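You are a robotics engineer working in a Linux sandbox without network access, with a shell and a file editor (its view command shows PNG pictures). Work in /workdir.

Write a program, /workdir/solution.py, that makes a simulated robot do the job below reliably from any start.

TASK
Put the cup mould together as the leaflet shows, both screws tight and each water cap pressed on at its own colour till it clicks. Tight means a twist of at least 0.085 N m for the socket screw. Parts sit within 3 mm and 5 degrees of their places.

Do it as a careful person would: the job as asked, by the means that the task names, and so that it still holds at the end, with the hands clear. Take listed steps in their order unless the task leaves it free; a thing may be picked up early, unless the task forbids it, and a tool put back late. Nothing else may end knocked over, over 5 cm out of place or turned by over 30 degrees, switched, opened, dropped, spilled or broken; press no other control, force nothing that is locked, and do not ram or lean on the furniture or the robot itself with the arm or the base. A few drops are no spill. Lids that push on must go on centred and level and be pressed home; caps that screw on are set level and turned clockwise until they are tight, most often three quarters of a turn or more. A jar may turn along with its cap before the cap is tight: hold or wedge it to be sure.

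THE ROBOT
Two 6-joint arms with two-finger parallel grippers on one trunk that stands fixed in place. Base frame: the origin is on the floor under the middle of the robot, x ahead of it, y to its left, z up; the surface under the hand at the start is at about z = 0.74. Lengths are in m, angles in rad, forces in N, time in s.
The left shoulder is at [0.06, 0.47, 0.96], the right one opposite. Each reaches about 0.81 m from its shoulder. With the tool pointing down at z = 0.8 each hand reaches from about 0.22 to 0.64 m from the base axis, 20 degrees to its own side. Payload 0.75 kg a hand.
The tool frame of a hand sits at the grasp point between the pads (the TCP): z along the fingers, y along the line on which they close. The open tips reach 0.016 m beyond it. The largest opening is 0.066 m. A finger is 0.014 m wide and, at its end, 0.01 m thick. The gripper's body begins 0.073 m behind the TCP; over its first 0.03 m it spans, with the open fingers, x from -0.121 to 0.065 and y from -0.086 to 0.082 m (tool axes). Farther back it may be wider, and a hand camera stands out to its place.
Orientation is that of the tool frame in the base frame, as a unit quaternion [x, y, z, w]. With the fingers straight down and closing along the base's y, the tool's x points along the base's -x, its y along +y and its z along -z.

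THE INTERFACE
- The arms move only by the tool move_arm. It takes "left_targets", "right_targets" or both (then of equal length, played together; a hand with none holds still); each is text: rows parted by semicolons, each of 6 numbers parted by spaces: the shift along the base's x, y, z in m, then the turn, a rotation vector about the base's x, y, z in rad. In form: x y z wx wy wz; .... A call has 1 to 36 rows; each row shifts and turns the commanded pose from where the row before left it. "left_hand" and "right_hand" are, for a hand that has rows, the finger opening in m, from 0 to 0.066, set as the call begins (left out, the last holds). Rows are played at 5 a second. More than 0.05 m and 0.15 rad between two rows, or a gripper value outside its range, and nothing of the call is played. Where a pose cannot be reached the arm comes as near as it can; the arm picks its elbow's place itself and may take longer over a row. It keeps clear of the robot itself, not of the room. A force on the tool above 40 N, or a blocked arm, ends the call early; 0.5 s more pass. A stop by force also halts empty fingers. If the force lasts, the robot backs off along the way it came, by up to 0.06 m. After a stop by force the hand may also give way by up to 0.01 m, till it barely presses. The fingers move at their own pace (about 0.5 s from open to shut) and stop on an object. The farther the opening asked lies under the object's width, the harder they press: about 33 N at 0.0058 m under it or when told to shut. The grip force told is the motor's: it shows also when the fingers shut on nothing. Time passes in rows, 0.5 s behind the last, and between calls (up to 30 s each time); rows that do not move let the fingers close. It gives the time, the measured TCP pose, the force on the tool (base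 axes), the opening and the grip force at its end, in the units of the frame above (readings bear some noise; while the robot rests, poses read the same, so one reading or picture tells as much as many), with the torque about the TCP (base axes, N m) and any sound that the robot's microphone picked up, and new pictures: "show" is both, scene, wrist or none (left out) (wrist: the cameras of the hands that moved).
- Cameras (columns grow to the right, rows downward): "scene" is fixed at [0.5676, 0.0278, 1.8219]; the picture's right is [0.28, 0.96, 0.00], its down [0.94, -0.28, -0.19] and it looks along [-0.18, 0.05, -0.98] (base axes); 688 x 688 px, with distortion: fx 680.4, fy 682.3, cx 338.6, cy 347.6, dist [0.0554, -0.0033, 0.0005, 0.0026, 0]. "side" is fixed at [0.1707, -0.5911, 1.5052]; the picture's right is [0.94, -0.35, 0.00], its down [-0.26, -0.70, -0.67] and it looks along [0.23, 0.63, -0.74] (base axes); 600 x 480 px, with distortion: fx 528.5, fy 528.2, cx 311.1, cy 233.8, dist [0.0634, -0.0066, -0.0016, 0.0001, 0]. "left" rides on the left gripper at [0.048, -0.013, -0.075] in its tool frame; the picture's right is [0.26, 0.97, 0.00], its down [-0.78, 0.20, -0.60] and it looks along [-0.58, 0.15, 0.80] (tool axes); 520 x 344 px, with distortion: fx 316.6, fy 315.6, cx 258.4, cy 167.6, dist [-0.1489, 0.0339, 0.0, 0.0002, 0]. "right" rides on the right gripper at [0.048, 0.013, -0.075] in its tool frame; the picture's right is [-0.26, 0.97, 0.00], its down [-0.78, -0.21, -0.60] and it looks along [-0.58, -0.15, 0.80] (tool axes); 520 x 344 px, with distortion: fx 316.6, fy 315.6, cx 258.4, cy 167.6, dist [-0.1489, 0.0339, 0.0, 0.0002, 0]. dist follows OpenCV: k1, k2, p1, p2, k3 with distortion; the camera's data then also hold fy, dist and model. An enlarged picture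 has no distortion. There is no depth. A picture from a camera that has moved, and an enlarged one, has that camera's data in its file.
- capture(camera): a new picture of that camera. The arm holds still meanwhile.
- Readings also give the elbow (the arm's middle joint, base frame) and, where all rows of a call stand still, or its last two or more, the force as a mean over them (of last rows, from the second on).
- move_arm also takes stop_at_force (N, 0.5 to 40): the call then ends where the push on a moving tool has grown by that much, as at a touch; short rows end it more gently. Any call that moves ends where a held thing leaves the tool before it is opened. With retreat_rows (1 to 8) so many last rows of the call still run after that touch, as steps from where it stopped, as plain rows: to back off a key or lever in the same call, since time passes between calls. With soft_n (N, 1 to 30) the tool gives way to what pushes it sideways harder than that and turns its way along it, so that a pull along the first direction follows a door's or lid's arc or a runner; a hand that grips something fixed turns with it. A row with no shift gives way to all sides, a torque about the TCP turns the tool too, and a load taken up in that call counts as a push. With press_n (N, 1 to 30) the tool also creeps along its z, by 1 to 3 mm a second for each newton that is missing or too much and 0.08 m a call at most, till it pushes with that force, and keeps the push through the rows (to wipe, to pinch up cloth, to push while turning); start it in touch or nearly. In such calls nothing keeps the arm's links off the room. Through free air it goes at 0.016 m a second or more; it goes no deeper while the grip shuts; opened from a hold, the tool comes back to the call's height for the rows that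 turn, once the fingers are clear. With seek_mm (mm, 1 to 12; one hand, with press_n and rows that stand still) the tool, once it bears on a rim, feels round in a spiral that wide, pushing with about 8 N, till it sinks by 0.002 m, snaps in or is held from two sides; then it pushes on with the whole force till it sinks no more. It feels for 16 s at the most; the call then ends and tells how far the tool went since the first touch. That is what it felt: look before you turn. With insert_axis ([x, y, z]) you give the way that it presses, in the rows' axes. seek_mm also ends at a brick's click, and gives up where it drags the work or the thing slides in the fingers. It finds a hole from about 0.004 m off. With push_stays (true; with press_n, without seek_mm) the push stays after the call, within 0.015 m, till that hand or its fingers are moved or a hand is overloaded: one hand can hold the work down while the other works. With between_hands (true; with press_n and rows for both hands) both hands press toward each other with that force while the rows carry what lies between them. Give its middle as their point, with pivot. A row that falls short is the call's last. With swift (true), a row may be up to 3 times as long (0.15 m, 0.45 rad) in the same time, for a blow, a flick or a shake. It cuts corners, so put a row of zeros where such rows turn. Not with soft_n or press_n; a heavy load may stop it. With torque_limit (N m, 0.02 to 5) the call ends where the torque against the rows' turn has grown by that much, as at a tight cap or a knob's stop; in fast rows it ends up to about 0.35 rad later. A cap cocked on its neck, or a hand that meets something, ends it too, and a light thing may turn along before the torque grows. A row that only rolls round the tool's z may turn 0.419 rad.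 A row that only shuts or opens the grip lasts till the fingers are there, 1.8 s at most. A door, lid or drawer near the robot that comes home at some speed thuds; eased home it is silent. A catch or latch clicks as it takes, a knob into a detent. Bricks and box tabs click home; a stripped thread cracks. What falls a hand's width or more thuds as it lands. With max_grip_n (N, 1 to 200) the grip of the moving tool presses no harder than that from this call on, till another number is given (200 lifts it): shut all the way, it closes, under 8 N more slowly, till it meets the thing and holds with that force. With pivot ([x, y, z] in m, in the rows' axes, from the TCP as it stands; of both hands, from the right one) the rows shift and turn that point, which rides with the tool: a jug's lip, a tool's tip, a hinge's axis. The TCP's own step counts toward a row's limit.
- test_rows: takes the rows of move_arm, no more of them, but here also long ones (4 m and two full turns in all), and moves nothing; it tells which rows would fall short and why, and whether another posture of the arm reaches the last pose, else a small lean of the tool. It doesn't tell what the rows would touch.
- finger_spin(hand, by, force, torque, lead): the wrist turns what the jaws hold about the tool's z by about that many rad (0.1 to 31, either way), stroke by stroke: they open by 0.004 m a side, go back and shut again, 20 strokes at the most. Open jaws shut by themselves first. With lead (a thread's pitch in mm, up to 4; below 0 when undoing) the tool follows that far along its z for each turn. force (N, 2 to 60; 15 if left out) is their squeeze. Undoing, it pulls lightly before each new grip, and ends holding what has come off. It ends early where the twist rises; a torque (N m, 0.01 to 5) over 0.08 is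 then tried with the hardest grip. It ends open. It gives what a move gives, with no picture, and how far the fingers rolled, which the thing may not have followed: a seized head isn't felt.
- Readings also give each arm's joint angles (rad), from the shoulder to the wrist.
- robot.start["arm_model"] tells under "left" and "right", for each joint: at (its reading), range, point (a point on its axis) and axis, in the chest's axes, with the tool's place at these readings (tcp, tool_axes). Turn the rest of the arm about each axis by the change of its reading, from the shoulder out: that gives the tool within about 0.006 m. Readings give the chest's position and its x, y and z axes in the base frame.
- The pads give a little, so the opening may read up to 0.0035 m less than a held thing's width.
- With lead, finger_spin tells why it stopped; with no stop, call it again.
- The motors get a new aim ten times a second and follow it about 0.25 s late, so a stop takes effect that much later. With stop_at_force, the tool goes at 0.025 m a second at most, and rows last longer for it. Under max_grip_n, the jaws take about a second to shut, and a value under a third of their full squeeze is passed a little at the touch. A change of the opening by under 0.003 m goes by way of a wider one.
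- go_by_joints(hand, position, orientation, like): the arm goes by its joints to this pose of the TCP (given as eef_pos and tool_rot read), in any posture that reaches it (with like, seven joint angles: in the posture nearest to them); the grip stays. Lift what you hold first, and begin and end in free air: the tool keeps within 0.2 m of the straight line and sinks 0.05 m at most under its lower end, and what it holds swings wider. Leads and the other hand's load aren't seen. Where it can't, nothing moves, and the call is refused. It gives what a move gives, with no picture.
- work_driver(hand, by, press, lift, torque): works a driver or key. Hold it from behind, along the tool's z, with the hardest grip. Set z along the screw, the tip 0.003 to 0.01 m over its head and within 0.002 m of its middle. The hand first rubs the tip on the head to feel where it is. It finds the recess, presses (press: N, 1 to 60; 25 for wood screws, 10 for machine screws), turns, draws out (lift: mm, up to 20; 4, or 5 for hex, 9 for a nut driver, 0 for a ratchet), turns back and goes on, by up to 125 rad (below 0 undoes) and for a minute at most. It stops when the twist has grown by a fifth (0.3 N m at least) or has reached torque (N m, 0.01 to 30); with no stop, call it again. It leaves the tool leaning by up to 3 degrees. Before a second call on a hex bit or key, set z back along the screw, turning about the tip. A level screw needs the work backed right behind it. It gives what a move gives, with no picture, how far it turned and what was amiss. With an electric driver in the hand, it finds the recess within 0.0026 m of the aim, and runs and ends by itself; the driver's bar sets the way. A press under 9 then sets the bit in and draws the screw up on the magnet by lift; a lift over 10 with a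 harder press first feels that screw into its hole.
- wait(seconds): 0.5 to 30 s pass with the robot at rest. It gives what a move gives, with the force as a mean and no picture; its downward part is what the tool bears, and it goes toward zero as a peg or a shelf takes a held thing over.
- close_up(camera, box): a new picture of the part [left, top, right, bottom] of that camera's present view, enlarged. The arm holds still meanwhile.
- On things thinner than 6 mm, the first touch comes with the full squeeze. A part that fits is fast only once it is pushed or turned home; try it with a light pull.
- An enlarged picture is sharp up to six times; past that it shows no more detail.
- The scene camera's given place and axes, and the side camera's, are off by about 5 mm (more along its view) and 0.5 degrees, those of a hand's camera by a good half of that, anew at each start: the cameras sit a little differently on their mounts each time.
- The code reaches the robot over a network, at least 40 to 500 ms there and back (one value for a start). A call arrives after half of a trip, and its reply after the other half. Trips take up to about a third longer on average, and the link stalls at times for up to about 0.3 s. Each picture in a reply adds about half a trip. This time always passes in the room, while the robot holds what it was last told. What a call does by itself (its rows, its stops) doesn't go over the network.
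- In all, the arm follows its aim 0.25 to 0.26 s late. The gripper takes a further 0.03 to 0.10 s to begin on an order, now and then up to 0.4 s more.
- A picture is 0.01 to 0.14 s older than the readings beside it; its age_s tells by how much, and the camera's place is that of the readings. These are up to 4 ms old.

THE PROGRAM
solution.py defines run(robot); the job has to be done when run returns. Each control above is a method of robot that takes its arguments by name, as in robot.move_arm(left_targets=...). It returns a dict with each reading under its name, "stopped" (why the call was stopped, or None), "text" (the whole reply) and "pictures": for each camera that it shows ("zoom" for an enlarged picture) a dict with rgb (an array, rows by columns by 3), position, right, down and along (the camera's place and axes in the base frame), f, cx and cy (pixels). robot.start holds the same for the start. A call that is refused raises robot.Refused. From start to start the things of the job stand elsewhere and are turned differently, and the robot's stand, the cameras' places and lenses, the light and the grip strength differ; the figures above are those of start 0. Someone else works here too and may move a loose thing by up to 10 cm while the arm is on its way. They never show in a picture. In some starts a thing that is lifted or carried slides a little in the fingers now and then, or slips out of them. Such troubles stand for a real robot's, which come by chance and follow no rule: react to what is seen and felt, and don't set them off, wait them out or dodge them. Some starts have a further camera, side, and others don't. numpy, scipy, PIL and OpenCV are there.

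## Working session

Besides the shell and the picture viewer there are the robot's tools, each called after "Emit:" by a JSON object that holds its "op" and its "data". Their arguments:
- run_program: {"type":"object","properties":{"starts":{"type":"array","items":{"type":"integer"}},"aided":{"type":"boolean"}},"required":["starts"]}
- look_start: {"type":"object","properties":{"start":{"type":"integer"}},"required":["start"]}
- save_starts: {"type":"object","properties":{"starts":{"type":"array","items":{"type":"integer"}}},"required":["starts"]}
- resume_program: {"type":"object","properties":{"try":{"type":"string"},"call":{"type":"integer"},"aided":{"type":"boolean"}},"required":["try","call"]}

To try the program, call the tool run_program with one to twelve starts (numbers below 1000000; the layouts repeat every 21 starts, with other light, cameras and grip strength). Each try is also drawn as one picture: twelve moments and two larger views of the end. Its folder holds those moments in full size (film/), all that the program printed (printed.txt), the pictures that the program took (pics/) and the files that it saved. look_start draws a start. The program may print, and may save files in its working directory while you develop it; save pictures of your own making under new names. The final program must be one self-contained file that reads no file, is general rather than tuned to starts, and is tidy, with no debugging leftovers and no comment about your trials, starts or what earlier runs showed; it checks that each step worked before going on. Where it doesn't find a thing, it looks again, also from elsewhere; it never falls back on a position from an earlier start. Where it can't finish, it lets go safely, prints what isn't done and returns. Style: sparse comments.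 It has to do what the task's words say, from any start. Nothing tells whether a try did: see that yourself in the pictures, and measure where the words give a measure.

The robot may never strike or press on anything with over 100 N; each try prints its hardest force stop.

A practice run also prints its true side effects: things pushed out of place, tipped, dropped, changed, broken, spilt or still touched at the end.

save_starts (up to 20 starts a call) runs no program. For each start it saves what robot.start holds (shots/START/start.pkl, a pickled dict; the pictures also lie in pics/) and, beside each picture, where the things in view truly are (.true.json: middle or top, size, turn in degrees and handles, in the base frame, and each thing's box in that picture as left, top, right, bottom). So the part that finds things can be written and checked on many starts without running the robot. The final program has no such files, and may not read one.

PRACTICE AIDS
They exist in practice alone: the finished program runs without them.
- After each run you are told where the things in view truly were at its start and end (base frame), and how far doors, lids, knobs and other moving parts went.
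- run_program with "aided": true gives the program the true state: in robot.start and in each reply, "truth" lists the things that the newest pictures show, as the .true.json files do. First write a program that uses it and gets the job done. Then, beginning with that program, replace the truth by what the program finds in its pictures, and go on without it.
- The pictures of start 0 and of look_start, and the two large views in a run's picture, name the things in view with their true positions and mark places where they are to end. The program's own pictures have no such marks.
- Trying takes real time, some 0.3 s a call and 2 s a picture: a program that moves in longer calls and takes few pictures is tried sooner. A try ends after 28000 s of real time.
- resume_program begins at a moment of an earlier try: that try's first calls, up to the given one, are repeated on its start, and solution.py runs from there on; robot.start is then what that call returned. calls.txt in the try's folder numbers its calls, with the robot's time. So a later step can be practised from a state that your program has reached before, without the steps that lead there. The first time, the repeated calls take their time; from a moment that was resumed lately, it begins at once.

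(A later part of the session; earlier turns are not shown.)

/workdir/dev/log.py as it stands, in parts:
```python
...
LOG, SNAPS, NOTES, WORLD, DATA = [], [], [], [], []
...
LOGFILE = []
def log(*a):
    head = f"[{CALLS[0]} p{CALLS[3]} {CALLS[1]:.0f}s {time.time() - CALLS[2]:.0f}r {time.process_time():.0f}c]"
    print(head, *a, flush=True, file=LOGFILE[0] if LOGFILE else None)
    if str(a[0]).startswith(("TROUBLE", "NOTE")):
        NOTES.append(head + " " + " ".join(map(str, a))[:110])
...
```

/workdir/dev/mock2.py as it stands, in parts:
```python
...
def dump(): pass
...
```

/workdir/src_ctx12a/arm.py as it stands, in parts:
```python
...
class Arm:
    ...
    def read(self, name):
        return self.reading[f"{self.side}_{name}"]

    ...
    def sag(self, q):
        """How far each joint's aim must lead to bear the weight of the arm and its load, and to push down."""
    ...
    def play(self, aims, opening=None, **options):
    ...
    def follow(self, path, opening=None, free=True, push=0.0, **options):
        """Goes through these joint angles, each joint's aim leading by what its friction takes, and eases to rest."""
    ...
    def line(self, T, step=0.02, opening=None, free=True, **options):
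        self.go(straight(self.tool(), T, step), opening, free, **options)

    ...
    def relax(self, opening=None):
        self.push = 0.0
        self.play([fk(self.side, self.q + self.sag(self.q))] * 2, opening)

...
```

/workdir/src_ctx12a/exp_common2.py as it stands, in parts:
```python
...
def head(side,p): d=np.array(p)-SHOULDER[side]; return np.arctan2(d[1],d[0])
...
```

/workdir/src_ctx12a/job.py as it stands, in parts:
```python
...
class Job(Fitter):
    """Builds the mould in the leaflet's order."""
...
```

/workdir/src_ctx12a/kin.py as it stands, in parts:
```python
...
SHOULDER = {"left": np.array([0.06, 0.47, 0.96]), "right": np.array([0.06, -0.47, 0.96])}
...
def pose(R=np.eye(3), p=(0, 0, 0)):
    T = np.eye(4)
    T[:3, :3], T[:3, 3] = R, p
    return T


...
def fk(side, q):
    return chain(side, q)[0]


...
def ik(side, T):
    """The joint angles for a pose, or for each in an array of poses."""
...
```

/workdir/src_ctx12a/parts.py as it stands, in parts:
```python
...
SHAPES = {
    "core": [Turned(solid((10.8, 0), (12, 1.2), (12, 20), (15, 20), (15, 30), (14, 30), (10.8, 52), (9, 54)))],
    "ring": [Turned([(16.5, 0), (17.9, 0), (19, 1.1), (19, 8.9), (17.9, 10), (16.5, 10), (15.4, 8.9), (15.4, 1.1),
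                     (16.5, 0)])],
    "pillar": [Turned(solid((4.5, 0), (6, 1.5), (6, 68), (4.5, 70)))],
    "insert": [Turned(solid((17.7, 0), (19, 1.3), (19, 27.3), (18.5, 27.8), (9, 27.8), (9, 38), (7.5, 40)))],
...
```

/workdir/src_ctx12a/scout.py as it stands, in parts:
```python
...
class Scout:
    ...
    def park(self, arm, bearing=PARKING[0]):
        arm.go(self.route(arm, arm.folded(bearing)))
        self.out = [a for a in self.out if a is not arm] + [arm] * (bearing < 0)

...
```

```bash
cd /workdir && export OMP_NUM_THREADS=1 OPENBLAS_NUM_THREADS=1; cat > dev/z2.py <<'E'
import pickle,glob,numpy as np
np.set_printoptions(precision=2,suppress=True,linewidth=240,formatter={'float':lambda v:f'{v:6.2f}'})
R=[]
for f in sorted(glob.glob('runs/02[234]_*/log.pkl')):
    try: L=pickle.load(open(f,'rb'))[0]
    except Exception as e: print(f,e); continue
    for side,free,start,last,way,command,q,band,m in L:
        if free and m==1 and np.abs(last-start).max()<0.06: R.append((start,last-start,q-start,way,side=='left',f))
Q,W,G,way=(np.array([r[k] for r in R]) for k in range(4)); F=np.array([r[5] for r in R]); left=np.array([r[4] for r in R])
print(len(R))
for name,j,bins in (('q4',4,[0,.4,.5,.6,.8,1.1,1.5,2.3]),('q2',2,[0,.6,.75,.9,1.2,1.6,3])):
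    for a,b in zip(bins,bins[1:]):
        k=(Q[:,j]>a)&(Q[:,j]<=b)
        if k.sum()<10: continue
        sl=[];sd=[]
        for i in range(6):
            kk=k&(way[:,i]!=0)
            A=np.c_[W[kk,i],way[kk,i]*1e-3]; c=np.linalg.lstsq(A,G[kk,i],rcond=None)[0] if kk.sum()>4 else [np.nan]*2
            sl.append(c[0]); sd.append(np.sqrt(np.mean((G-W)[kk,i]**2))*1e3 if kk.sum() else np.nan)
        print(name,a,b,k.sum(),'slope',np.array(sl),'rms miss',np.array(sd))
for f in sorted(set(F)):
    for sd in (True,False):
        k=(F==f)&(left==sd)
        if k.sum()>20: print(f[5:17],sd,k.sum(),np.array([np.sqrt(np.mean((G-W)[k&(way[:,i]!=0),i]**2))*1e3 for i in range(6)]))
E
timeout 200 python3 dev/z2.py
```

```text
4445
q4 0 0.4 20 slope [  0.69  -0.15    nan   0.85   0.42   0.84] rms miss [  2.43  16.98  25.13   9.23   7.66  11.94]
q4 0.4 0.5 72 slope [  0.74   1.21   0.81   0.90   1.02   0.99] rms miss [  2.52   1.85   7.37   8.78   4.50   8.86]
q4 0.5 0.6 358 slope [  0.94   1.09   0.89   0.89   0.93   0.95] rms miss [  2.48   3.07   5.48   6.42   4.69   7.36]
q4 0.6 0.8 708 slope [  0.79   0.95   0.80   0.93   0.86   0.96] rms miss [  2.89   3.00   6.31   4.78   5.53   5.73]
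q4 0.8 1.1 1208 slope [  0.39   0.93   0.81   0.86   0.77   0.88] rms miss [  4.97   3.35   6.49   3.97   5.75   4.78]
q4 1.1 1.5 2071 slope [  0.45   0.70   0.89   0.90   0.81   0.93] rms miss [  3.38   4.58   6.92   3.01   5.59   3.48]
q2 0 0.6 103 slope [  0.76   0.81   0.48   0.90   0.79   0.87] rms miss [  2.67   5.11  10.43   3.88   7.38   3.90]
q2 0.6 0.75 1255 slope [  0.87   0.40   0.96   0.93   0.67   0.87] rms miss [  2.19   4.32   6.96   3.19   6.06   3.86]
q2 0.75 0.9 710 slope [  0.65   0.63   0.87   0.88   0.76   0.85] rms miss [  3.45   3.89   7.11   4.05   6.64   5.24]
q2 0.9 1.2 1427 slope [  0.38   0.86   0.82   0.88   0.86   0.97] rms miss [  5.14   3.34   6.11   4.08   4.86   4.58]
q2 1.2 1.6 702 slope [  0.36   0.77   0.77   0.87   0.99   0.93] rms miss [  4.21   4.14   4.03   5.06   4.11   5.64]
q2 1.6 3 248 slope [  0.87   0.69   0.60   0.93   0.89   0.93] rms miss [  2.51   5.21   6.04   6.36   4.73   7.38]
022_start0/l True 25 [  2.28   0.77   6.90   5.57   5.85   5.97]
022_start10/ False 40 [  7.83  13.06   6.34   4.34   6.32   5.03]
022_start11/ True 51 [  3.45   3.37   7.39   4.16   6.69   4.95]
022_start11/ False 38 [  2.65   2.56   3.66   6.05   5.44   7.20]
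022_start15/ True 61 [  2.25   3.84   6.90   5.43   5.39   5.32]
022_start15/ False 81 [  3.62   3.25   6.91   4.66   5.67   4.99]
022_start2/l False 30 [  2.83  11.29  13.62   6.62   5.93   8.08]
022_start7/l True 147 [  2.28   3.91   7.02   4.29   5.11   4.59]
022_start7/l False 197 [  2.63   2.74   6.06   3.22   4.79   3.74]
022_start8/l True 240 [  2.11   3.70   6.14   3.72   5.11   4.37]
022_start8/l False 165 [  2.07   3.25  11.35   4.03   5.60   4.78]
024_start20/ True 25 [  1.94   2.18   3.27   2.94   5.42   3.94]
024_start20/ False 106 [  2.05   3.74   4.52   3.98   4.75   4.38]
024_start27/ True 266 [  3.17   3.49   7.62   4.02   5.57   5.02]
024_start27/ False 36 [  2.06   4.54   8.10   3.88   4.85   5.24]
024_start30/ True 134 [  2.84   4.74   6.58   4.03   4.98   4.88]
024_start30/ False 316 [  2.46   3.11   8.71   4.30   5.57   5.02]
024_start36/ True 435 [  2.13   3.12   5.89   3.54   5.48   4.54]
024_start36/ False 579 [  3.37   3.24   6.13   2.96   5.49   3.42]
024_start37/ True 106 [  3.41   2.68   5.41   4.65   4.74   5.43]
024_start37/ False 33 [  1.75   2.83   3.68   3.90   5.48   4.58]
024_start38/ True 112 [  2.28   3.14   5.63   3.41   4.80   4.52]
024_start38/ False 246 [  2.11   3.31  10.04   4.57   6.23   4.96]
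024_start39/ True 199 [  7.31   3.28   6.31   5.08   8.33   7.03]
024_start40/ True 118 [  1.78   3.29   5.72   3.72   4.23   3.89]
024_start40/ False 223 [  2.07   2.92   8.61   5.35   5.72   6.05]
024_start54/ True 123 [  2.91   2.89   6.53   3.77   4.76   4.88]
024_start54/ False 200 [  2.91   3.06   7.12   4.61   5.11   4.59]
```

```bash
cd /workdir && cat dev/build.py dev/main.py dev/head.py dev/ed.py dev/x_body.py; sed -n 1,72p dev/mock.py
```

```text
import sys
main=sys.argv[1] if len(sys.argv)>1 else 'dev/main.py'
files=['dev/head.py']+[f'src/{n}.py' for n in('kin','shapes','parts','vision','find','world')]+['dev/log.py']+[f'src/{n}.py' for n in('arm','plan','order','scout','fitter','job')]+[main]
s=''.join(open(f).read() for f in files)
open('solution.py','w').write(s); compile(s,'solution.py','exec')


def run(robot):
    LOGFILE.append(open("log.txt", "w"))
    robot = Counted(robot)
    try:
        job = Job(robot)
        WORLD.append(job.world)
        job.work()
    except Exception:
        traceback.print_exc(file=LOGFILE[0])
        NOTES.append(traceback.format_exc()[-300:])
    log("NOTE end")
    dump()
    LOGFILE[0].close()
    print("\n".join(NOTES[-14:]))
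import re
from collections import Counter, namedtuple
from functools import lru_cache, partial
from itertools import combinations, product

import cv2
import numpy as np
from scipy.linalg import null_space
from scipy.ndimage import map_coordinates
from scipy.optimize import linprog
from scipy.spatial import ConvexHull, cKDTree
from scipy.spatial.transform import Rotation
def sub(f,a,b,n=1):
    s=open(f).read(); assert s.count(a)>=1,(f,a); assert n==0 or s.count(a)==n,(f,a,s.count(a)); open(f,'w').write(s.replace(a,b))
def between(f,a,b,new):
    s=open(f).read(); assert s.count(a)==1,(f,a,s.count(a)); i=s.index(a); j=s.index(b,i+1) if b else len(s); open(f,'w').write(s[:i]+new+s[j:])


def run(robot):
    rng = np.random.default_rng(int(robot.start["left_eef_pos"][0] * 1e5))
    job = Job(robot)
    for arm in job.arms:
        job.park(arm)
    out, t0 = [], time.time()
    while len(out) < 420 and time.time() - t0 < 200:
        arm = job.arms[rng.integers(2)]
        sign = np.sign(SHOULDER[arm.side][1])
        y, z = sign * rng.uniform(-0.15, 0.62), rng.choice([0.752, 0.77, 0.8, 0.85, 0.925])
        bearing = np.arctan2(y - SHOULDER[arm.side][1], 0.24)
        R = tool_rot(bearing + rng.uniform(-1.8, 1.8), rng.uniform(0, 1.15))
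        xs = np.arange(0.45, 0.12, -0.01)
        poses = np.array([pose(R, (x, y, z)) for x in xs])
        q = ik(arm.side, poses)
        ok = ((q > LOWEST) & (q < HIGHEST)).all(1)
        if ok.sum() < 8 or not ok[np.argmax(ok):].all():
            continue
        poses = poses[ok]
        here, rows = arm.aim, []
        for T in [raised(poses[0], 0.95 - z), *poses]:
            rows.append(" ".join(f"{v:.6f}" for v in small_motion(T @ inv(here), here[:3, 3])))
            here = T
        try:
            r = robot.test_rows(**{arm.side + "_targets": ";".join(rows)})
            out.append((arm.side, poses, r["text"]))
        except robot.Refused as e:
            print(e)
    pickle.dump(out, open("body.pkl", "wb"))
    print(len(out)); print(out[0][2][:900]); print(out[1][2][:900])
# dry run of the job's logic: ideal arms, no real vision
import sys
exec(open('dev/p1.py').read().split("if __name__")[0]); exec(''.join(open(f'src/{n}.py').read() for n in('scout','fitter','job')))
GIVE=GIVE*0; BAND=BAND*1e-3
def align(view,bodies,fixed,pivot,spread,*a,**k): return np.eye(4),0.9,np.eye(6)*1e-8
def match(*a): return 0.8,1.0,(0,0)
def pinpoint(view,bodies,others,pivot,doubt): return np.eye(4),0.9,doubt
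HEAD=[0.3]
def socket_heading(*a):
    if 'read_socket' in [f.name for f in traceback.extract_stack()]: HEAD[0]-=0.3
    return HEAD[0]%(np.pi/3),0.5
def slide(view,solids,T,*a): return T
def track(looks,solids,T): return T,0.6
def table_colour(*a): return np.ones(3)
World.best_posture=lambda s,t,looks:(0.6,t.T)
World.picture=lambda *a,**k:None
World.tiles=lambda *a:None
World.find_key=lambda *a:None
World.look_again=lambda s,*a:s.find_parts() or []
World.look_with_hand=lambda s,*a:s.missing() and s.find_parts()
Arm.locate=lambda *a,**k:0.9
Arm.calibrate_mount=lambda *a:None
Arm.learn_friction=lambda *a:None
orub=Arm.rub
def rub(s,point,push,radius,shift=np.zeros(3)):
    orub(s,point,push,radius,shift)
    if s.load and radius>=0.001 and push<9: s.line(raised(s.tool(),-0.006))
Arm.rub=rub
otake=Job.take
def take(s,thing,plan): s.robot.robot.w=plan.hold.width; otake(s,thing,plan)
Job.take=take
class Ears(Arm):
    pass
orub2=Arm.rub
def rub2(s,point,push,*a):
    orub2(s,point,push,*a); s.clicks+=push==10
Arm.rub=rub2
def dump(): pass
class Mock:
    Refused=RuntimeError
    def __init__(s,i,fails=()):
        s.start=pickle.load(open(f'shots/{i}/start.pkl','rb')); s.r=dict(s.start); s.r['text']=''; s.n=0; s.fails=fails; s.w=0.01
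        s.aim={a:fk(a,np.delete(s.r[a+'_joint angles'],2)*JOINT_SIGN[a]) for a in('left','right')}
    def move_arm(s,**k):
        s.r=dict(s.r); s.n+=1; s.r['stopped']=None; s.r['pictures']={}
        for a in s.aim:
            if a+'_targets' in k:
                rows=k[a+'_targets'].split(';'); assert len(rows)<=36
                for row in rows:
                    x=np.array(row.split(),float); assert np.linalg.norm(x[:3])<=.05 and np.linalg.norm(x[3:])<=.15
                    s.aim[a]=motion(x,s.aim[a][:3,3])@s.aim[a]
                s.r['t']+=len(rows)*.2+.5
                s.r[a+'_joint angles']=np.insert(ik(a,s.aim[a])*JOINT_SIGN[a],2,0)
                if a+'_hand' in k:
                    o=k[a+'_hand']; s.r[a+'_gripper_width']=o if o else (0.009 if 'run_in' in [f.name for f in traceback.extract_stack()] else s.w-.001)
                st=[f.name for f in traceback.extract_stack()]; s.tq=getattr(s,'tq',0)+0.03 if 'tighten' in st and not {'peck','travel','take'}&set(st) else 0; s.r[a+'_wrist_torque']=[0,0,s.tq]
                if s.n in s.fails: s.r['stopped']='mock'; s.r[a+'_gripper_width']=0 if s.n%2 else s.r[a+'_gripper_width']
        return s.r
    def capture(s,camera): return {'pictures':{camera:s.start['pictures'][camera]}}
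    def close_up(s,camera,box): return {'pictures':{'zoom':s.start['pictures'][camera]}}
i=int(sys.argv[1]); LOGFILE.append(open('my/mock.txt','w'))
robot=Counted(Mock(i,[int(a) for a in sys.argv[2:]])); job=Job(robot); WORLD.append(job.world); W0=mkworld(i)
def ff(s,camera): s.things=[Thing(t.kind,t.T) for t in W0.things]; s.red_side=1; return None,None
World.find_fixtures=ff
count=[0]
def fp(s,*a,**k):
    count[0]+=1
    if count[0]%6==0:
        for kind in s.missing():
            s.things.append(Thing(kind,next(t.T for t in W0.things if t.kind==kind and all(np.abs(u.T-t.T).max()>1e-3 for u in s.things if u.kind==kind))))
World.find_parts=fp
job.work(); print('\n'.join(NOTES)); print(CALLS)
```

```bash
cd /workdir && cat > dev/x_ik.py <<'E'


def run(robot):
    LOGFILE.append(open("log.txt", "w"))
    job = Job(robot)
    WORLD.append(job.world)
    left, right = job.arms
    job.world.bodies = lambda *a: [(SHAPES["screw"], pose(p=(2, 2, 0)))]
    job.park(right)
    out, rng = [], np.random.default_rng(1)
    arm = left
    def send(q, taper, hold=1):
        aims = [ik(arm.side, arm.aim), q]
        while taper and np.abs(aims[-1] - aims[-2]).max() > taper:
            aims.insert(-1, (aims[-1] + aims[-2]) / 2)
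        arm.play([fk(arm.side, a) for a in aims[1:] + aims[-1:] * hold])
    for name, q0 in (("A", (-0.5, 0.62, 0.95, -0.258, 0.47, -0.222)), ("B", (-0.5, 0.75, 0.6, -0.1, 1.0, -0.1)), ("C", (-0.5, 0.2, 1.4, -0.1, 1.3, -0.1))):
        arm.line(fk(arm.side, np.array(q0)), 0.04)
        arm.relax()
        c0 = ik(arm.side, arm.aim)
        for dname, d in (("35", (0, 0, 0, 1, 0, -1)), ("2", (0, 0, 1, 0, 0, 0)), ("4", (0, 0, 0, 0, 1, 0)), ("1", (0, 1, 0, 0, 0, 0)), ("12", (0, -1, 2, 0, -1, 0))):
            d = np.array(d, float)
            for k in (3, 6, 9, 12, 15, 18, 21, 24, 21, 18, 15, 12, 9, 6, 3, 0, -3, -6, -9, -12, -15, -18, -21, -24):
                send(c0 + d * k * 1e-3, 0)
                out.append((name, dname, "ramp", k, c0, arm.q))
            for k in (20, -20, 20, -20, 0, 20, 0, -20):
                send(c0 + d * k * 1e-3, 0.004)
                out.append((name, dname, "step", k, c0, arm.q))
                arm.play([arm.aim] * 2)
                out.append((name, dname, "rest", k, c0, arm.q))
            send(c0, 0.004)
    pickle.dump(out, open("ik.pkl", "wb"))
E
python3 - <<'E'
import numpy as np
exec(open('dev/head.py').read()); exec(open('src/kin.py').read())
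for q in ((-0.5, 0.62, 0.95, -0.258, 0.47, -0.222),(-0.5, 0.75, 0.6, -0.1, 1.0, -0.1),(-0.5, 0.2, 1.4, -0.1, 1.3, -0.1)):
    print(fk('left',np.array(q))[:3,3], fk('left',np.array(q))[:3,2])
E
python3 dev/build.py dev/x_ik.py
```

```text
[0.66402803 0.11372316 1.08249562] [ 0.72733164 -0.52901468 -0.43718663]
[0.65106345 0.12798421 1.06510441] [ 0.58329358 -0.41438011 -0.69861128]
[0.45942944 0.22990079 1.04048991] [ 0.16396591 -0.19918895 -0.96614644]
```

Emit:
{"op": "run_program", "data": {"starts": [37,39]}}

```text
start 37: the program ran to its end; ended at 721 s after 623 calls; force stops 0; side effects: none; picture: runs/025_start37/film.png
truly, at the start (base frame, m): blue stripper plate middle [0.427, 0.343, 0.745], turned 101.0 degrees; thick cavity plate middle [0.484, 0.198, 0.754], turned -1.0 degrees; black runner plate middle [0.616, 0.42, 0.747], turned 107.0 degrees; guide pillar middle [0.597, 0.13, 0.779], turned -90.0 degrees; copper core middle [0.506, -0.229, 0.767], turned 92.0 degrees; brass stripper ring middle [0.471, -0.142, 0.745], turned 92.0 degrees; steel cavity insert middle [0.285, 0.019, 0.76], turned -77.0 degrees; guide pillar middle [0.597, 0.085, 0.779], turned -90.0 degrees; copper core middle [0.349, -0.026, 0.767], turned 49.0 degrees; brass stripper ring middle [0.53, -0.324, 0.745], turned -145.0 degrees; steel cavity insert middle [0.316, -0.225, 0.76], turned 90.0 degrees; sprue bush middle [0.41, 0.065, 0.765], turned 43.0 degrees; wide locating ring middle [0.327, -0.156, 0.746], turned 6.0 degrees; socket screw middle [0.618, 0.022, 0.752], turned 158.0 degrees; socket screw middle [0.553, 0.038, 0.752], turned 151.0 degrees; blue water cap middle [0.363, 0.172, 0.753], turned 168.0 degrees
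truly, at the end (base frame, m): blue stripper plate middle [0.427, 0.343, 0.745], turned 101.0 degrees; thick cavity plate middle [0.484, 0.198, 0.754], turned -1.0 degrees; black runner plate middle [0.616, 0.42, 0.747], turned 107.0 degrees; guide pillar middle [0.597, 0.13, 0.779], turned -90.0 degrees; copper core middle [0.506, -0.229, 0.767], turned 92.0 degrees; brass stripper ring middle [0.471, -0.142, 0.745], turned 92.0 degrees; steel cavity insert middle [0.285, 0.019, 0.76], turned -77.0 degrees; guide pillar middle [0.597, 0.085, 0.779], turned -90.0 degrees; copper core middle [0.349, -0.026, 0.767], turned 49.0 degrees; brass stripper ring middle [0.53, -0.324, 0.745], turned -145.0 degrees; steel cavity insert middle [0.316, -0.225, 0.76], turned 90.0 degrees; sprue bush middle [0.41, 0.065, 0.765], turned 43.0 degrees; wide locating ring middle [0.327, -0.156, 0.746], turned 6.0 degrees; socket screw middle [0.618, 0.022, 0.752], turned 158.0 degrees; socket screw middle [0.553, 0.038, 0.752], turned 151.0 degrees; blue water cap middle [0.363, 0.172, 0.753], turned 168.0 degrees

start 39: the program ran to its end; ended at 804 s after 623 calls; force stops 0; side effects: none; picture: runs/025_start39/film.png
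truly, at the start (base frame, m): blue stripper plate middle [0.378, 0.432, 0.745], turned -69.0 degrees; thick cavity plate middle [0.508, 0.463, 0.754], turned -95.0 degrees; black runner plate middle [0.68, 0.46, 0.747], turned 9.0 degrees; guide pillar middle [0.647, 0.23, 0.779], turned -90.0 degrees; copper core middle [0.432, 0.085, 0.767], turned 95.0 degrees; brass stripper ring middle [0.594, -0.04, 0.745], turned 88.0 degrees; steel cavity insert middle [0.499, -0.157, 0.76], turned -153.0 degrees; guide pillar middle [0.647, 0.185, 0.779], turned -90.0 degrees; copper core middle [0.381, -0.1, 0.767], turned 128.0 degrees; brass stripper ring middle [0.412, 0.011, 0.745], turned -33.0 degrees; steel cavity insert middle [0.449, -0.067, 0.76], turned -162.0 degrees; sprue bush middle [0.71, 0.317, 0.753], turned -117.0 degrees; wide locating ring middle [0.388, 0.261, 0.746], turned -100.0 degrees; socket screw middle [0.601, 0.187, 0.752], turned -41.0 degrees; socket screw middle [0.619, 0.092, 0.752], turned -45.0 degrees; blue water cap middle [0.484, 0.336, 0.753], turned 98.0 degrees
truly, at the end (base frame, m): blue stripper plate middle [0.378, 0.432, 0.745], turned -69.0 degrees; thick cavity plate middle [0.508, 0.463, 0.754], turned -95.0 degrees; black runner plate middle [0.68, 0.46, 0.747], turned 9.0 degrees; guide pillar middle [0.647, 0.23, 0.779], turned -90.0 degrees; copper core middle [0.432, 0.085, 0.767], turned 95.0 degrees; brass stripper ring middle [0.594, -0.04, 0.745], turned 88.0 degrees; steel cavity insert middle [0.499, -0.157, 0.76], turned -153.0 degrees; guide pillar middle [0.647, 0.185, 0.779], turned -90.0 degrees; copper core middle [0.381, -0.1, 0.767], turned 128.0 degrees; brass stripper ring middle [0.412, 0.011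, 0.745], turned -33.0 degrees; steel cavity insert middle [0.449, -0.067, 0.76], turned -162.0 degrees; sprue bush middle [0.71, 0.317, 0.753], turned -117.0 degrees; wide locating ring middle [0.388, 0.261, 0.746], turned -100.0 degrees; socket screw middle [0.601, 0.187, 0.752], turned -41.0 degrees; socket screw middle [0.619, 0.092, 0.752], turned -45.0 degrees; blue water cap middle [0.484, 0.336, 0.753], turned 98.0 degrees
```

```bash
cd /workdir && python3 dev/build.py && cat > dev/z3.py <<'E'
import pickle,numpy as np
for s in (37,39):
    out=pickle.load(open(f'runs/025_start{s}/ik.pkl','rb'))
    for name in 'ABC':
        for dname,js in (('35',(3,5)),('2',(2,)),('4',(4,)),('1',(1,)),('12',(1,2,4))):
            if s==39 and name=='C': continue
            r=[o for o in out if o[:2]==(name,dname)]
            for j in js:
                f=lambda kind:' '.join(f'{(o[5]-o[4])[j]*1e3:3.0f}' for o in r if o[2]==kind)
                print(s,name,dname.ljust(2),j,'|',f('ramp'),'|',f('step'),'|',f('rest'))
print('            |',' '.join(f'{o[3]:3d}' for o in r if o[2]=='ramp'),'|',' '.join(f'{o[3]:3d}' for o in r if o[2]=='step'))
E
python3 dev/z3.py
```

```text
37 A 35 3 |  -6   9   9   9   9   9   9  27  23  23  23  22  23  23  27   6   9   9   9 -17 -17 -17 -17 -15 |  23  -3  15 -15   1  18   1 -22 |  23  -3  15 -18   1  18   1 -22
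37 A 35 5 |   8  -7  -7  -7  -7  -7  -7 -28 -25 -25 -25 -25 -25 -25 -28  -7  -7  -7  -9  12  14  14  14  12 | -21   0 -16  21   1 -20  -2  24 | -21   0 -16  22   1 -20  -2  24
37 A 2  2 |  12  12  21  21  21  21  26  26  26  26  26  21  21  14  10   7   5   5  -6  -6  -6 -12 -14 -18 |  26 -14  28  -6   5  21   5  -9 |  26 -16  28  -6   5  22   5  -9
37 A 4  4 |   4   6  11  21  21  21  28  30  30  32  28  27  27  16  14   9   9   8   8   6  -5  -5  -8  -8 |  27  -3  30   1   8  20  11  -8 |  27  -3  30   1   8  20  11  -8
37 A 1  1 |  24  24  24  24  28  33  33  36  36  36  36  36  36  36  36  36  36  36  35  35  33  33  26  24 |  35  28  35  28  26  35  35  26 |  36  28  35  26  26  35  35  26
37 A 12 1 |  24  24  24  24  24  24  24  22  22  22  22  21  21  21  21  21  21  21  24  26  28  33  33  38 |  31  33  29  33  33  29  28  33 |  31  33  29  33  33  29  28  33
37 A 12 2 |   3   3  15  15  26  33  40  43  43  43  43  35  26  24  19  10   7  -4  -9 -14 -19 -28 -30 -40 |  28 -28  33 -28  -6  35  14 -26 |  29 -28  33 -28  -6  35  14 -28
37 A 12 4 |   8   8   4   4  -1  -3  -8 -10 -10 -10  -8  -5   1   1   4   8   8  14  20  23  25  30  30  35 |  -1  28  -5  25  11  -8   2  27 |  -1  28  -6  25  11 -10   2  27
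37 B 35 3 |  -2   3   3   8   8   8  15  15  15  15  17  13  13   1   1   1   1   1 -11 -11 -13 -14 -14 -20 |  17 -14  13 -13  -7  17   5 -16 |  17 -14  13 -13  -7  17   5 -16
37 B 35 5 |  -0  -9  -9 -16 -16 -16 -23 -23 -23 -23 -25 -14 -16  -9  -9  -9  -2  -2   5   5   8  14  14  21 | -18  14 -18  12   5 -21  -9  14 | -18  14 -18  12   5 -21  -9  14
37 B 2  2 |   6  15  20  20  29  36  38  38  38  29  22  31  24  24  20   6  12  12  -2   1   1  -1  -2  -9 |  40  -2  36   5  19  40  13  -2 |  40  -2  38   5  19  40  13  -2
37 B 4  4 |  14  10   8   8  12  28  26  19  24  24  22  22  10  10  17  -6   7   1   1 -14 -16 -11 -14 -14 |  14 -16  17 -18  -6  17   8  -7 |  14 -16  19 -18  -6  17   8  -7
37 B 1  1 |  21  21  21  23  26  26  35  39  40  39  40  40  40  40  40  40  39  39  39  32  30  30  21  19 |  25  25  33  30  28  30  32  18 |  25  25  33  30  28  30  32  16
37 B 12 1 |  16  16  16  16  16  16  16  16  16  14  14  14  14  14  14  14  14  23  23  23  23  32  32  32 |  30  37  30  35  37  30  26  39 |  28  39  30  37  37  28  26  39
37 B 12 2 |  13  13  27  27  27  27  48  50  50  50  50  40  33  22  22  20  20  -2  -4  -4  -4 -18 -20 -20 |  40 -34  36 -28 -15  36   5 -35 |  40 -34  36 -28 -15  38   3 -37
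37 B 12 4 |   1   1  -7  -7  -7  -7 -16 -16 -18 -16 -16 -11  -9  -2  -2  -2  -2  10  10  10  10  17  17  17 | -13  24 -11  21  14 -11   7  26 | -13  24 -11  22  14 -13   7  26
37 C 35 3 |   1   1   8   8   8  22  22  22  22  22  22  15  15   6   6   6   1  -4  -4  -4  -4 -18 -18 -18 |  17 -13  20 -11   1  17   5 -13 |  17 -13  20 -11   1  17   5 -13
37 C 35 5 |   0   2  -7  -7  -7 -15 -15 -15 -15 -15 -15  -8  -8  -1  -1  -3   2  12  12  12  12  21  21  21 | -15  16 -14  18   9 -14   2  16 | -15  16 -14  18   9 -14   2  16
37 C 2  2 |   4   7   7  10  12  17  21  24  26  24  21  19  19  12   9   7   7   2   2  -3 -10 -10 -12 -14 |  21 -10  17  -7   0  21  12  -9 |  23 -10  19  -9   0  21  12 -10
37 C 4  4 |   7   7   9  14  19  19  25  25  25  25  21  21  19  19  19   4   4   4   4 -10 -10 -10 -10 -10 |  21  -7  26 -14   7  19   7  -5 |  21  -7  26 -14   7  19   7  -5
37 C 1  1 |  17  17  17  17  21  26  26  35  35  35  35  35  35  35  35  33  33  26  24  24  17  17  16   9 |  31  14  28  17  16  30  30  19 |  31  12  28  16  16  30  30  16
37 C 12 1 |  16  16  16  16  16  16  12   7   7   7   7   7   7   7   7   7  10  12  16  19  21  24  28  30 |  14  26  14  24  26  12  12  26 |  14  26  12  26  24  12  12  26
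37 C 12 2 |   2   9  12  24  30  31  40  49  49  49  45  35  30  24  19  14   7   4  -2 -10 -16 -23 -28 -30 |  37 -23  38 -23   2  40  16 -23 |  37 -24  40 -23   2  40  16 -24
37 C 12 4 |   2  -0  -3  -8 -10 -12 -15 -21 -21 -19 -17 -12  -8  -8  -5  -1   2   6   7  13  14  18  19  21 | -14  18 -15  18   4 -15  -3  18 | -14  18 -15  18   4 -15  -3  18
39 A 35 3 |  -5  -5  -8  -8  16  16  16  16  16  16  16  20  20  -1  -1  -1  -1 -20 -20 -20 -20 -20 -20 -20 |  -1 -17   9 -29  -8  11 -12 -31 |  -1 -17  11 -29  -8  11 -12 -31
39 A 35 5 |   3   3   7   7 -13 -13 -13 -13 -13 -13 -13 -18 -18  -4  -4  -4  -4  17  17  17  17  17  17  17 |   1  19 -11  28  10 -11  14  28 |   1  19 -11  28  10 -11  14  28
39 A 2  2 |  18  20  24  24  31  32  34  34  34  32  31  31  31  27  22  20  18  17  17   8   8   1  -1  -2 |  31  -1  29  -2  15  36  15  -4 |  32  -2  31  -2  15  36  15  -4
39 A 4  4 |  -4  10  10  11  10  10  18  18  18  20  17  17  13  13   3   3   3   3   3  -9  -9  -9 -13 -29 |  11 -11  15  -8 -11  15  -1  -9 |  11 -11  15  -8 -11  15  -1 -13
39 A 1  1 |  21  21  21  22  24  29  31  31  31  31  33  33  33  33  33  31  31  31  31  31  29  29  28  22 |  33  24  33  24  24  36  36  26 |  33  22  33  24  24  36  36  26
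39 A 12 1 |  24  24  24  24  24  24  22  22  21  21  21  21  19  19  19  19  19  21  21  26  26  33  33  35 |  24  31  24  28  29  26  22  31 |  24  31  24  28  29  24  22  31
39 A 12 2 |  13  11  13  18  29  39  45  50  52  50  46  39  29  27  22  13  10  -1  -2 -15 -15 -27 -27 -30 |  43 -22  46 -13   6  45  22 -22 |  43 -22  48 -16   6  45  17 -23
39 A 12 4 |  -1  -1  -1  -1  -6  -9 -13 -16 -16 -16 -15 -11  -6  -6  -2   1   3  10  11  18  18  24  24  24 | -15  18 -22  10   1 -20  -4  18 | -15  20 -22  11   1 -22  -1  18
39 B 35 3 |   6   6  11  11  11  18  18  18  18  18  18  18  18   8   8   8   2  -1  -3  -3  -8  -8 -15 -15 |  20 -12  16 -15   2  23   2 -13 |  20 -12  16 -17   2  23   1 -13
39 B 35 5 |  -0  -0  -9  -9  -9 -21 -21 -21 -21 -21 -21 -14 -14  -9  -9  -9  -2   3   5   5  12  12  17  17 | -17  10 -16  17   7 -17  -0  14 | -17  10 -16  19   7 -17  -0  14
39 B 2  2 |   3  20  27  29  13  13  36  36  36  32  18  -3  -4  -3  -8   4  10  -4  -3 -24 -13 -20 -22 -24 |  39 -18  27 -20  13  38  15 -11 |  39 -18  27 -20  10  34  15 -11
39 B 4  4 |   4  23  23  12  18  19  19  19  21  21  21  21  21  14  14  16   9   7   2   0  -7  -7   4 -14 |  19 -12  12  -3  16  37  11  -7 |  19 -12  12  -3  16  37  11  -9
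39 B 1  1 |  25  25  26  28  30  42  42  44  42  44  42  42  42  40  40  40  39  37  33  32  30  23  21  19 |  26  25  35  25  23  33  33  28 |  28  25  35  23  23  33  33  26
39 B 12 1 |  26  26  26  26  28  26  21  21  19  19  18  18  18  16  16  16  16  16  25  26  33  35  35  35 |  30  40  28  33  35  28  25  40 |  28  40  26  33  35  26  23  40
39 B 12 2 |   8   8  11  11  25  32  50  50  52  52  41  36  36  18  18  18  10   8 -13 -13 -30 -32 -34 -34 |  36 -44  39 -29 -18  36  15 -41 |  36 -44  39 -29 -18  36  11 -41
39 B 12 4 |   9   9   9   9   2  -3 -12 -12 -12 -12  -9  -5  -5   2   2   2   9   9  18  18  26  28  28  28 |  -5  35  -9  26  23  -5   5  33 |  -5  35  -9  26  21  -5   7  33
            |   3   6   9  12  15  18  21  24  21  18  15  12   9   6   3   0  -3  -6  -9 -12 -15 -18 -21 -24 |  20 -20  20 -20   0  20   0 -20
```

```bash
cd /workdir && cat > dev/x_ik2.py <<'E'


def run(robot):
    LOGFILE.append(open("log.txt", "w"))
    job = Job(robot)
    WORLD.append(job.world)
    left, right = job.arms
    job.world.bodies = lambda *a: [(SHAPES["screw"], pose(p=(2, 2, 0)))]
    job.park(right)
    out, rng, V = [], np.random.default_rng(1), [0]
    arm = left
    play = arm.play
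    def wiggled(aims, *a, **k):
        qs = [ik(arm.side, T) for T in aims]
        j, w = 1, 0.0026 / np.linalg.norm(aims[-1][:3, 3] - SHOULDER[arm.side]) * np.sign((qs[-1] - arm.sag(arm.q) - END[0])[1])
        if V[0] == 3: j, w = 5, 0.024
        if V[0] == 4: w *= 0.5
        e = np.eye(6)[j] * w
        if V[0] == 1: qs = qs[:-1] + [qs[-1] - e, qs[-1]]
        if V[0] >= 2:
            qs = qs + qs[-1:]
            qs = [q - e * ((len(qs) - i) % 2 == 0) for i, q in enumerate(qs)]
        play([fk(arm.side, q) for q in qs], *a, **k)
    END = [arm.q]
    arm.play = wiggled
    for name, q0 in (("A", (-0.5, 0.62, 0.95, -0.258, 0.47, -0.222)), ("B", (-0.5, 0.75, 0.6, -0.1, 1.0, -0.1)), ("C", (-0.5, 0.2, 1.4, -0.1, 1.3, -0.1))):
        q0 = np.array(q0)
        V[0] = 0
        arm.line(fk(arm.side, q0), 0.04)
        for v in (2, 1, 0, 3, 4):
            V[0] = v
            rng = np.random.default_rng(2)
            for n in range(36):
                moves = rng.random(6) < 0.5
                moves[rng.integers(6)] = True
                start = arm.q
                END[0] = np.where(moves, q0 + rng.normal(0, 1, 6) * (0.003, 0.005, 0.008, 0.008, 0.008, 0.008), start)
                arm.follow([END[0]])
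                out.append((name, v, start, END[0], arm.q, arm.band.copy(), LOG[-1][5]))
    pickle.dump(out, open("ik.pkl", "wb"))
E
python3 dev/build.py dev/x_ik2.py
```

```text
(no output)
```

Emit:
{"op": "run_program", "data": {"starts": [37,39]}}

```text
start 37: the program ran to its end; ended at 966 s after 545 calls; force stops 0; side effects: none; picture: runs/026_start37/film.png
truly, at the start (base frame, m): blue stripper plate middle [0.427, 0.343, 0.745], turned 101.0 degrees; thick cavity plate middle [0.484, 0.198, 0.754], turned -1.0 degrees; black runner plate middle [0.616, 0.42, 0.747], turned 107.0 degrees; guide pillar middle [0.597, 0.13, 0.779], turned -90.0 degrees; copper core middle [0.506, -0.229, 0.767], turned 92.0 degrees; brass stripper ring middle [0.471, -0.142, 0.745], turned 92.0 degrees; steel cavity insert middle [0.285, 0.019, 0.76], turned -77.0 degrees; guide pillar middle [0.597, 0.085, 0.779], turned -90.0 degrees; copper core middle [0.349, -0.026, 0.767], turned 49.0 degrees; brass stripper ring middle [0.53, -0.324, 0.745], turned -145.0 degrees; steel cavity insert middle [0.316, -0.225, 0.76], turned 90.0 degrees; sprue bush middle [0.41, 0.065, 0.765], turned 43.0 degrees; wide locating ring middle [0.327, -0.156, 0.746], turned 6.0 degrees; socket screw middle [0.618, 0.022, 0.752], turned 158.0 degrees; socket screw middle [0.553, 0.038, 0.752], turned 151.0 degrees; blue water cap middle [0.363, 0.172, 0.753], turned 168.0 degrees
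truly, at the end (base frame, m): blue stripper plate middle [0.427, 0.343, 0.745], turned 101.0 degrees; thick cavity plate middle [0.484, 0.198, 0.754], turned -1.0 degrees; black runner plate middle [0.616, 0.42, 0.747], turned 107.0 degrees; guide pillar middle [0.597, 0.13, 0.779], turned -90.0 degrees; copper core middle [0.506, -0.229, 0.767], turned 92.0 degrees; brass stripper ring middle [0.471, -0.142, 0.745], turned 92.0 degrees; steel cavity insert middle [0.285, 0.019, 0.76], turned -77.0 degrees; guide pillar middle [0.597, 0.085, 0.779], turned -90.0 degrees; copper core middle [0.349, -0.026, 0.767], turned 49.0 degrees; brass stripper ring middle [0.53, -0.324, 0.745], turned -145.0 degrees; steel cavity insert middle [0.316, -0.225, 0.76], turned 90.0 degrees; sprue bush middle [0.41, 0.065, 0.765], turned 43.0 degrees; wide locating ring middle [0.327, -0.156, 0.746], turned 6.0 degrees; socket screw middle [0.618, 0.022, 0.752], turned 158.0 degrees; socket screw middle [0.553, 0.038, 0.752], turned 151.0 degrees; blue water cap middle [0.363, 0.172, 0.753], turned 168.0 degrees

start 39: the program ran to its end; ended at 1038 s after 545 calls; force stops 0; side effects: none; picture: runs/026_start39/film.png
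truly, at the start (base frame, m): blue stripper plate middle [0.378, 0.432, 0.745], turned -69.0 degrees; thick cavity plate middle [0.508, 0.463, 0.754], turned -95.0 degrees; black runner plate middle [0.68, 0.46, 0.747], turned 9.0 degrees; guide pillar middle [0.647, 0.23, 0.779], turned -90.0 degrees; copper core middle [0.432, 0.085, 0.767], turned 95.0 degrees; brass stripper ring middle [0.594, -0.04, 0.745], turned 88.0 degrees; steel cavity insert middle [0.499, -0.157, 0.76], turned -153.0 degrees; guide pillar middle [0.647, 0.185, 0.779], turned -90.0 degrees; copper core middle [0.381, -0.1, 0.767], turned 128.0 degrees; brass stripper ring middle [0.412, 0.011, 0.745], turned -33.0 degrees; steel cavity insert middle [0.449, -0.067, 0.76], turned -162.0 degrees; sprue bush middle [0.71, 0.317, 0.753], turned -117.0 degrees; wide locating ring middle [0.388, 0.261, 0.746], turned -100.0 degrees; socket screw middle [0.601, 0.187, 0.752], turned -41.0 degrees; socket screw middle [0.619, 0.092, 0.752], turned -45.0 degrees; blue water cap middle [0.484, 0.336, 0.753], turned 98.0 degrees
truly, at the end (base frame, m): blue stripper plate middle [0.378, 0.432, 0.745], turned -69.0 degrees; thick cavity plate middle [0.508, 0.463, 0.754], turned -95.0 degrees; black runner plate middle [0.68, 0.46, 0.747], turned 9.0 degrees; guide pillar middle [0.647, 0.23, 0.779], turned -90.0 degrees; copper core middle [0.432, 0.085, 0.767], turned 95.0 degrees; brass stripper ring middle [0.594, -0.04, 0.745], turned 88.0 degrees; steel cavity insert middle [0.499, -0.157, 0.76], turned -153.0 degrees; guide pillar middle [0.647, 0.185, 0.779], turned -90.0 degrees; copper core middle [0.381, -0.1, 0.767], turned 128.0 degrees; brass stripper ring middle [0.412, 0.011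, 0.745], turned -33.0 degrees; steel cavity insert middle [0.449, -0.067, 0.76], turned -162.0 degrees; sprue bush middle [0.71, 0.317, 0.753], turned -117.0 degrees; wide locating ring middle [0.388, 0.261, 0.746], turned -100.0 degrees; socket screw middle [0.601, 0.187, 0.752], turned -41.0 degrees; socket screw middle [0.619, 0.092, 0.752], turned -45.0 degrees; blue water cap middle [0.484, 0.336, 0.753], turned 98.0 degrees
```

```bash
cd /workdir && python3 dev/build.py && cat > dev/z4.py <<'E'
import pickle,numpy as np,sys
exec(open('dev/head.py').read()); exec(open('src/kin.py').read())
np.set_printoptions(precision=1,suppress=True,linewidth=240,formatter={'float':lambda v:f'{v:5.1f}'})
import glob
for f in sorted(glob.glob(f'runs/{sys.argv[1]}_*/ik.pkl')):
    out=pickle.load(open(f,'rb'))
    for name in 'ABC':
        for v in sorted({o[1] for o in out}):
            r=[o for o in out if o[:2]==(name,v)][4:]
            if not r: continue
            S,E,Q=(np.array([o[k] for o in r]) for k in (2,3,4)); m=np.abs(E-S)>5e-4; miss=(Q-E)*1e3
            tip=np.array([(fk('left',q)-fk('left',e))[:3,3] for q,e in zip(Q,E)])*1e3
            print(f[5:16],name,v,'moved',np.array([np.sqrt(np.mean(miss[m[:,j],j]**2)) for j in range(6)]),'still',np.array([np.sqrt(np.mean(miss[~m[:,j],j]**2)) for j in range(6)]),'tip',np.sqrt((tip**2).mean(0)),'band',r[-1][5]*1e3)
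E
python3 dev/z4.py 026
```

```text
026_start37 A 0 moved [  1.3   1.6   3.9   7.0   4.6   7.6] still [  0.7   2.0   3.2   9.0   5.1   9.4] tip [  0.6   0.8   1.7] band [  2.5  17.3   4.1   2.4   1.4   2.5]
026_start37 A 1 moved [  0.9   1.5   2.8   7.1   3.8   6.9] still [  0.8   2.2   2.4  10.5   6.2  10.6] tip [  0.5   0.8   1.7] band [  2.2  17.3   3.8   1.3   1.6   1.9]
026_start37 A 2 moved [  1.2   2.5   3.4   7.3   5.1   6.6] still [  0.5   1.5   3.1   9.6   6.1   9.2] tip [  0.6   0.7   2.1] band [  1.9  17.4   4.3   2.4   1.4   1.6]
026_start37 A 3 moved [  0.7   2.1   2.7   6.8   2.9   9.0] still [  0.5   1.3   2.7   7.8   3.8   9.0] tip [  0.4   0.6   1.7] band [  2.6  15.6   4.2   1.4   1.4   2.1]
026_start37 A 4 moved [  1.5   2.7   3.5   9.1   4.5   8.6] still [  0.5   1.8   2.4  10.1   3.4  10.1] tip [  0.5   0.7   1.9] band [  2.5  16.4   3.7   1.1   1.4   2.6]
026_start37 B 0 moved [  1.0   4.3   9.2   3.5   7.4   3.7] still [  0.5   5.1   9.1   3.6   8.1   3.9] tip [  0.5   0.8   2.6] band [  2.6  15.0   3.7   2.4   1.5   2.4]
026_start37 B 1 moved [  1.3   4.1   9.1   3.2   6.5   3.0] still [  0.8   4.6   5.7   2.8   7.4   3.2] tip [  0.7   0.6   3.4] band [  2.6  14.4   3.3   1.6   1.6   2.0]
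026_start37 B 2 moved [  1.3   3.8   9.7   3.3   7.7   3.8] still [  0.8   2.5   8.9   3.8  11.6   4.5] tip [  0.9   0.8   3.5] band [  2.6  14.8   3.3   2.0   1.6   2.5]
026_start37 B 3 moved [  0.7   2.9   7.9   2.8   5.3   5.1] still [  0.8   2.8   7.0   2.8   5.9   3.9] tip [  0.6   0.6   3.0] band [  2.6  13.5   3.5   1.9   1.5   1.5]
026_start37 B 4 moved [  1.3   3.9  11.1   2.9   8.2   4.2] still [  0.9   4.0   8.9   3.4  10.2   5.4] tip [  0.7   0.7   3.4] band [  2.8  15.6   3.7   1.8   1.8   1.6]
026_start37 C 0 moved [  1.5   2.5   3.6   2.7   3.5   3.0] still [  0.5   3.5   2.1   2.2   3.9   4.7] tip [  0.8   0.6   1.5] band [  2.7  13.2   4.5   2.2   1.5   2.3]
026_start37 C 1 moved [  1.8   1.9   2.3   3.0   3.4   2.7] still [  0.5   2.4   1.7   2.1   4.3   2.7] tip [  0.8   0.7   1.1] band [  2.8  13.0   3.7   1.7   1.4   1.5]
026_start37 C 2 moved [  1.0   2.9   2.6   2.6   3.8   3.5] still [  0.8   2.2   1.5   2.2   3.7   2.7] tip [  0.6   0.8   1.4] band [  2.8  13.4   3.4   1.7   1.4   1.5]
026_start37 C 3 moved [  0.8   2.0   2.1   2.6   2.9   4.6] still [  0.6   1.5   2.2   1.8   2.3   2.5] tip [  0.6   0.5   1.0] band [  2.6  11.6   4.4   1.5   1.4   1.5]
026_start37 C 4 moved [  1.9   2.6   1.8   1.9   3.4   2.4] still [  0.8   2.3   1.3   2.3   3.7   3.6] tip [  0.7   0.5   1.1] band [  2.6  12.7   4.4   2.0   1.4   1.8]
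026_start39 A 0 moved [  1.4   2.3   3.7   8.3   4.6   7.5] still [  1.4   2.1   3.6  10.5   6.4  14.6] tip [  0.7   1.2   1.8] band [  2.4  16.7   3.5   2.4   1.8   2.9]
026_start39 A 1 moved [  1.8   1.8   4.7   8.5   3.8   8.5] still [  1.1   1.9   4.4   8.4   5.0  11.7] tip [  0.6   0.9   1.9] band [  2.3  16.3   3.3   1.3   1.8   2.8]
026_start39 A 2 moved [  1.2   3.0   5.9   6.8   4.9   7.0] still [  0.8   2.4   2.6  10.8   4.9  11.5] tip [  0.6   0.8   2.7] band [  2.1  16.5   3.3   1.5   1.5   2.7]
026_start39 A 3 moved [  0.6   2.1   4.3   7.0   4.1   9.0] still [  1.0   2.1   2.4   7.1   3.2   9.5] tip [  0.6   0.6   2.0] band [  2.4  15.9   3.5   2.7   1.5   1.7]
026_start39 A 4 moved [  1.3   1.3   3.8   6.7   3.5   8.2] still [  0.7   2.1   3.6   8.9   4.5   7.6] tip [  0.7   0.8   1.8] band [  2.4  16.1   4.4   2.5   1.4   1.8]
026_start39 B 0 moved [  0.9   2.9  10.7   2.9   7.1   3.1] still [  0.6   6.1   9.7   2.0   8.6   3.4] tip [  0.8   0.6   3.5] band [  2.3  14.3   3.3   2.6   1.6   2.3]
026_start39 B 1 moved [  1.2   3.7  14.4   3.0   9.0   3.7] still [  0.8   4.4  12.5   4.2  10.5   3.6] tip [  0.8   0.9   4.6] band [  2.1  14.5   3.3   2.2   1.6   2.4]
026_start39 B 2 moved [  1.4   5.0   9.7   3.6   8.6   3.8] still [  0.8   4.2  15.1   3.0  12.9   3.8] tip [  0.9   0.8   4.5] band [  2.3  14.2   3.4   2.7   1.4   1.8]
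026_start39 B 3 moved [  1.2   4.0   8.8   4.0   5.9   3.4] still [  0.4   2.6  10.0   3.1   6.8   3.7] tip [  0.7   0.7   3.9] band [  2.2  13.4   3.3   1.6   1.7   1.6]
026_start39 B 4 moved [  1.5   3.8  11.9   4.2   8.3   4.2] still [  0.9   2.3  11.3   3.9  11.4   3.4] tip [  0.7   0.8   3.4] band [  2.1  13.5   3.3   2.0   1.4   1.8]
026_start39 C 0 moved [  1.4   3.3   3.9   3.1   4.4   2.9] still [  0.4   2.9   2.7   3.2   3.5   1.7] tip [  0.8   0.7   1.3] band [  2.0  12.4   3.8   2.7   1.5   2.2]
026_start39 C 1 moved [  1.8   2.2   2.6   2.1   2.9   2.1] still [  1.0   2.6   1.7   2.1   3.1   3.2] tip [  0.5   0.7   1.2] band [  1.8  13.0   3.7   2.1   1.4   1.5]
026_start39 C 2 moved [  1.5   2.3   3.1   2.5   3.5   2.6] still [  1.2   1.9   2.9   2.6   2.8   2.4] tip [  0.6   0.7   1.4] band [  2.0  12.9   3.6   2.2   1.4   1.5]
026_start39 C 3 moved [  1.5   2.4   2.6   3.8   2.8   4.8] still [  0.9   2.0   1.9   1.9   2.6   4.2] tip [  0.6   0.6   1.2] band [  2.0  10.9   3.8   1.8   1.4   1.5]
026_start39 C 4 moved [  1.8   2.4   2.8   2.4   2.8   2.3] still [  0.7   2.4   1.5   3.1   3.7   3.6] tip [  0.6   0.8   1.3] band [  2.0  12.8   3.9   2.1   1.5   1.9]
```

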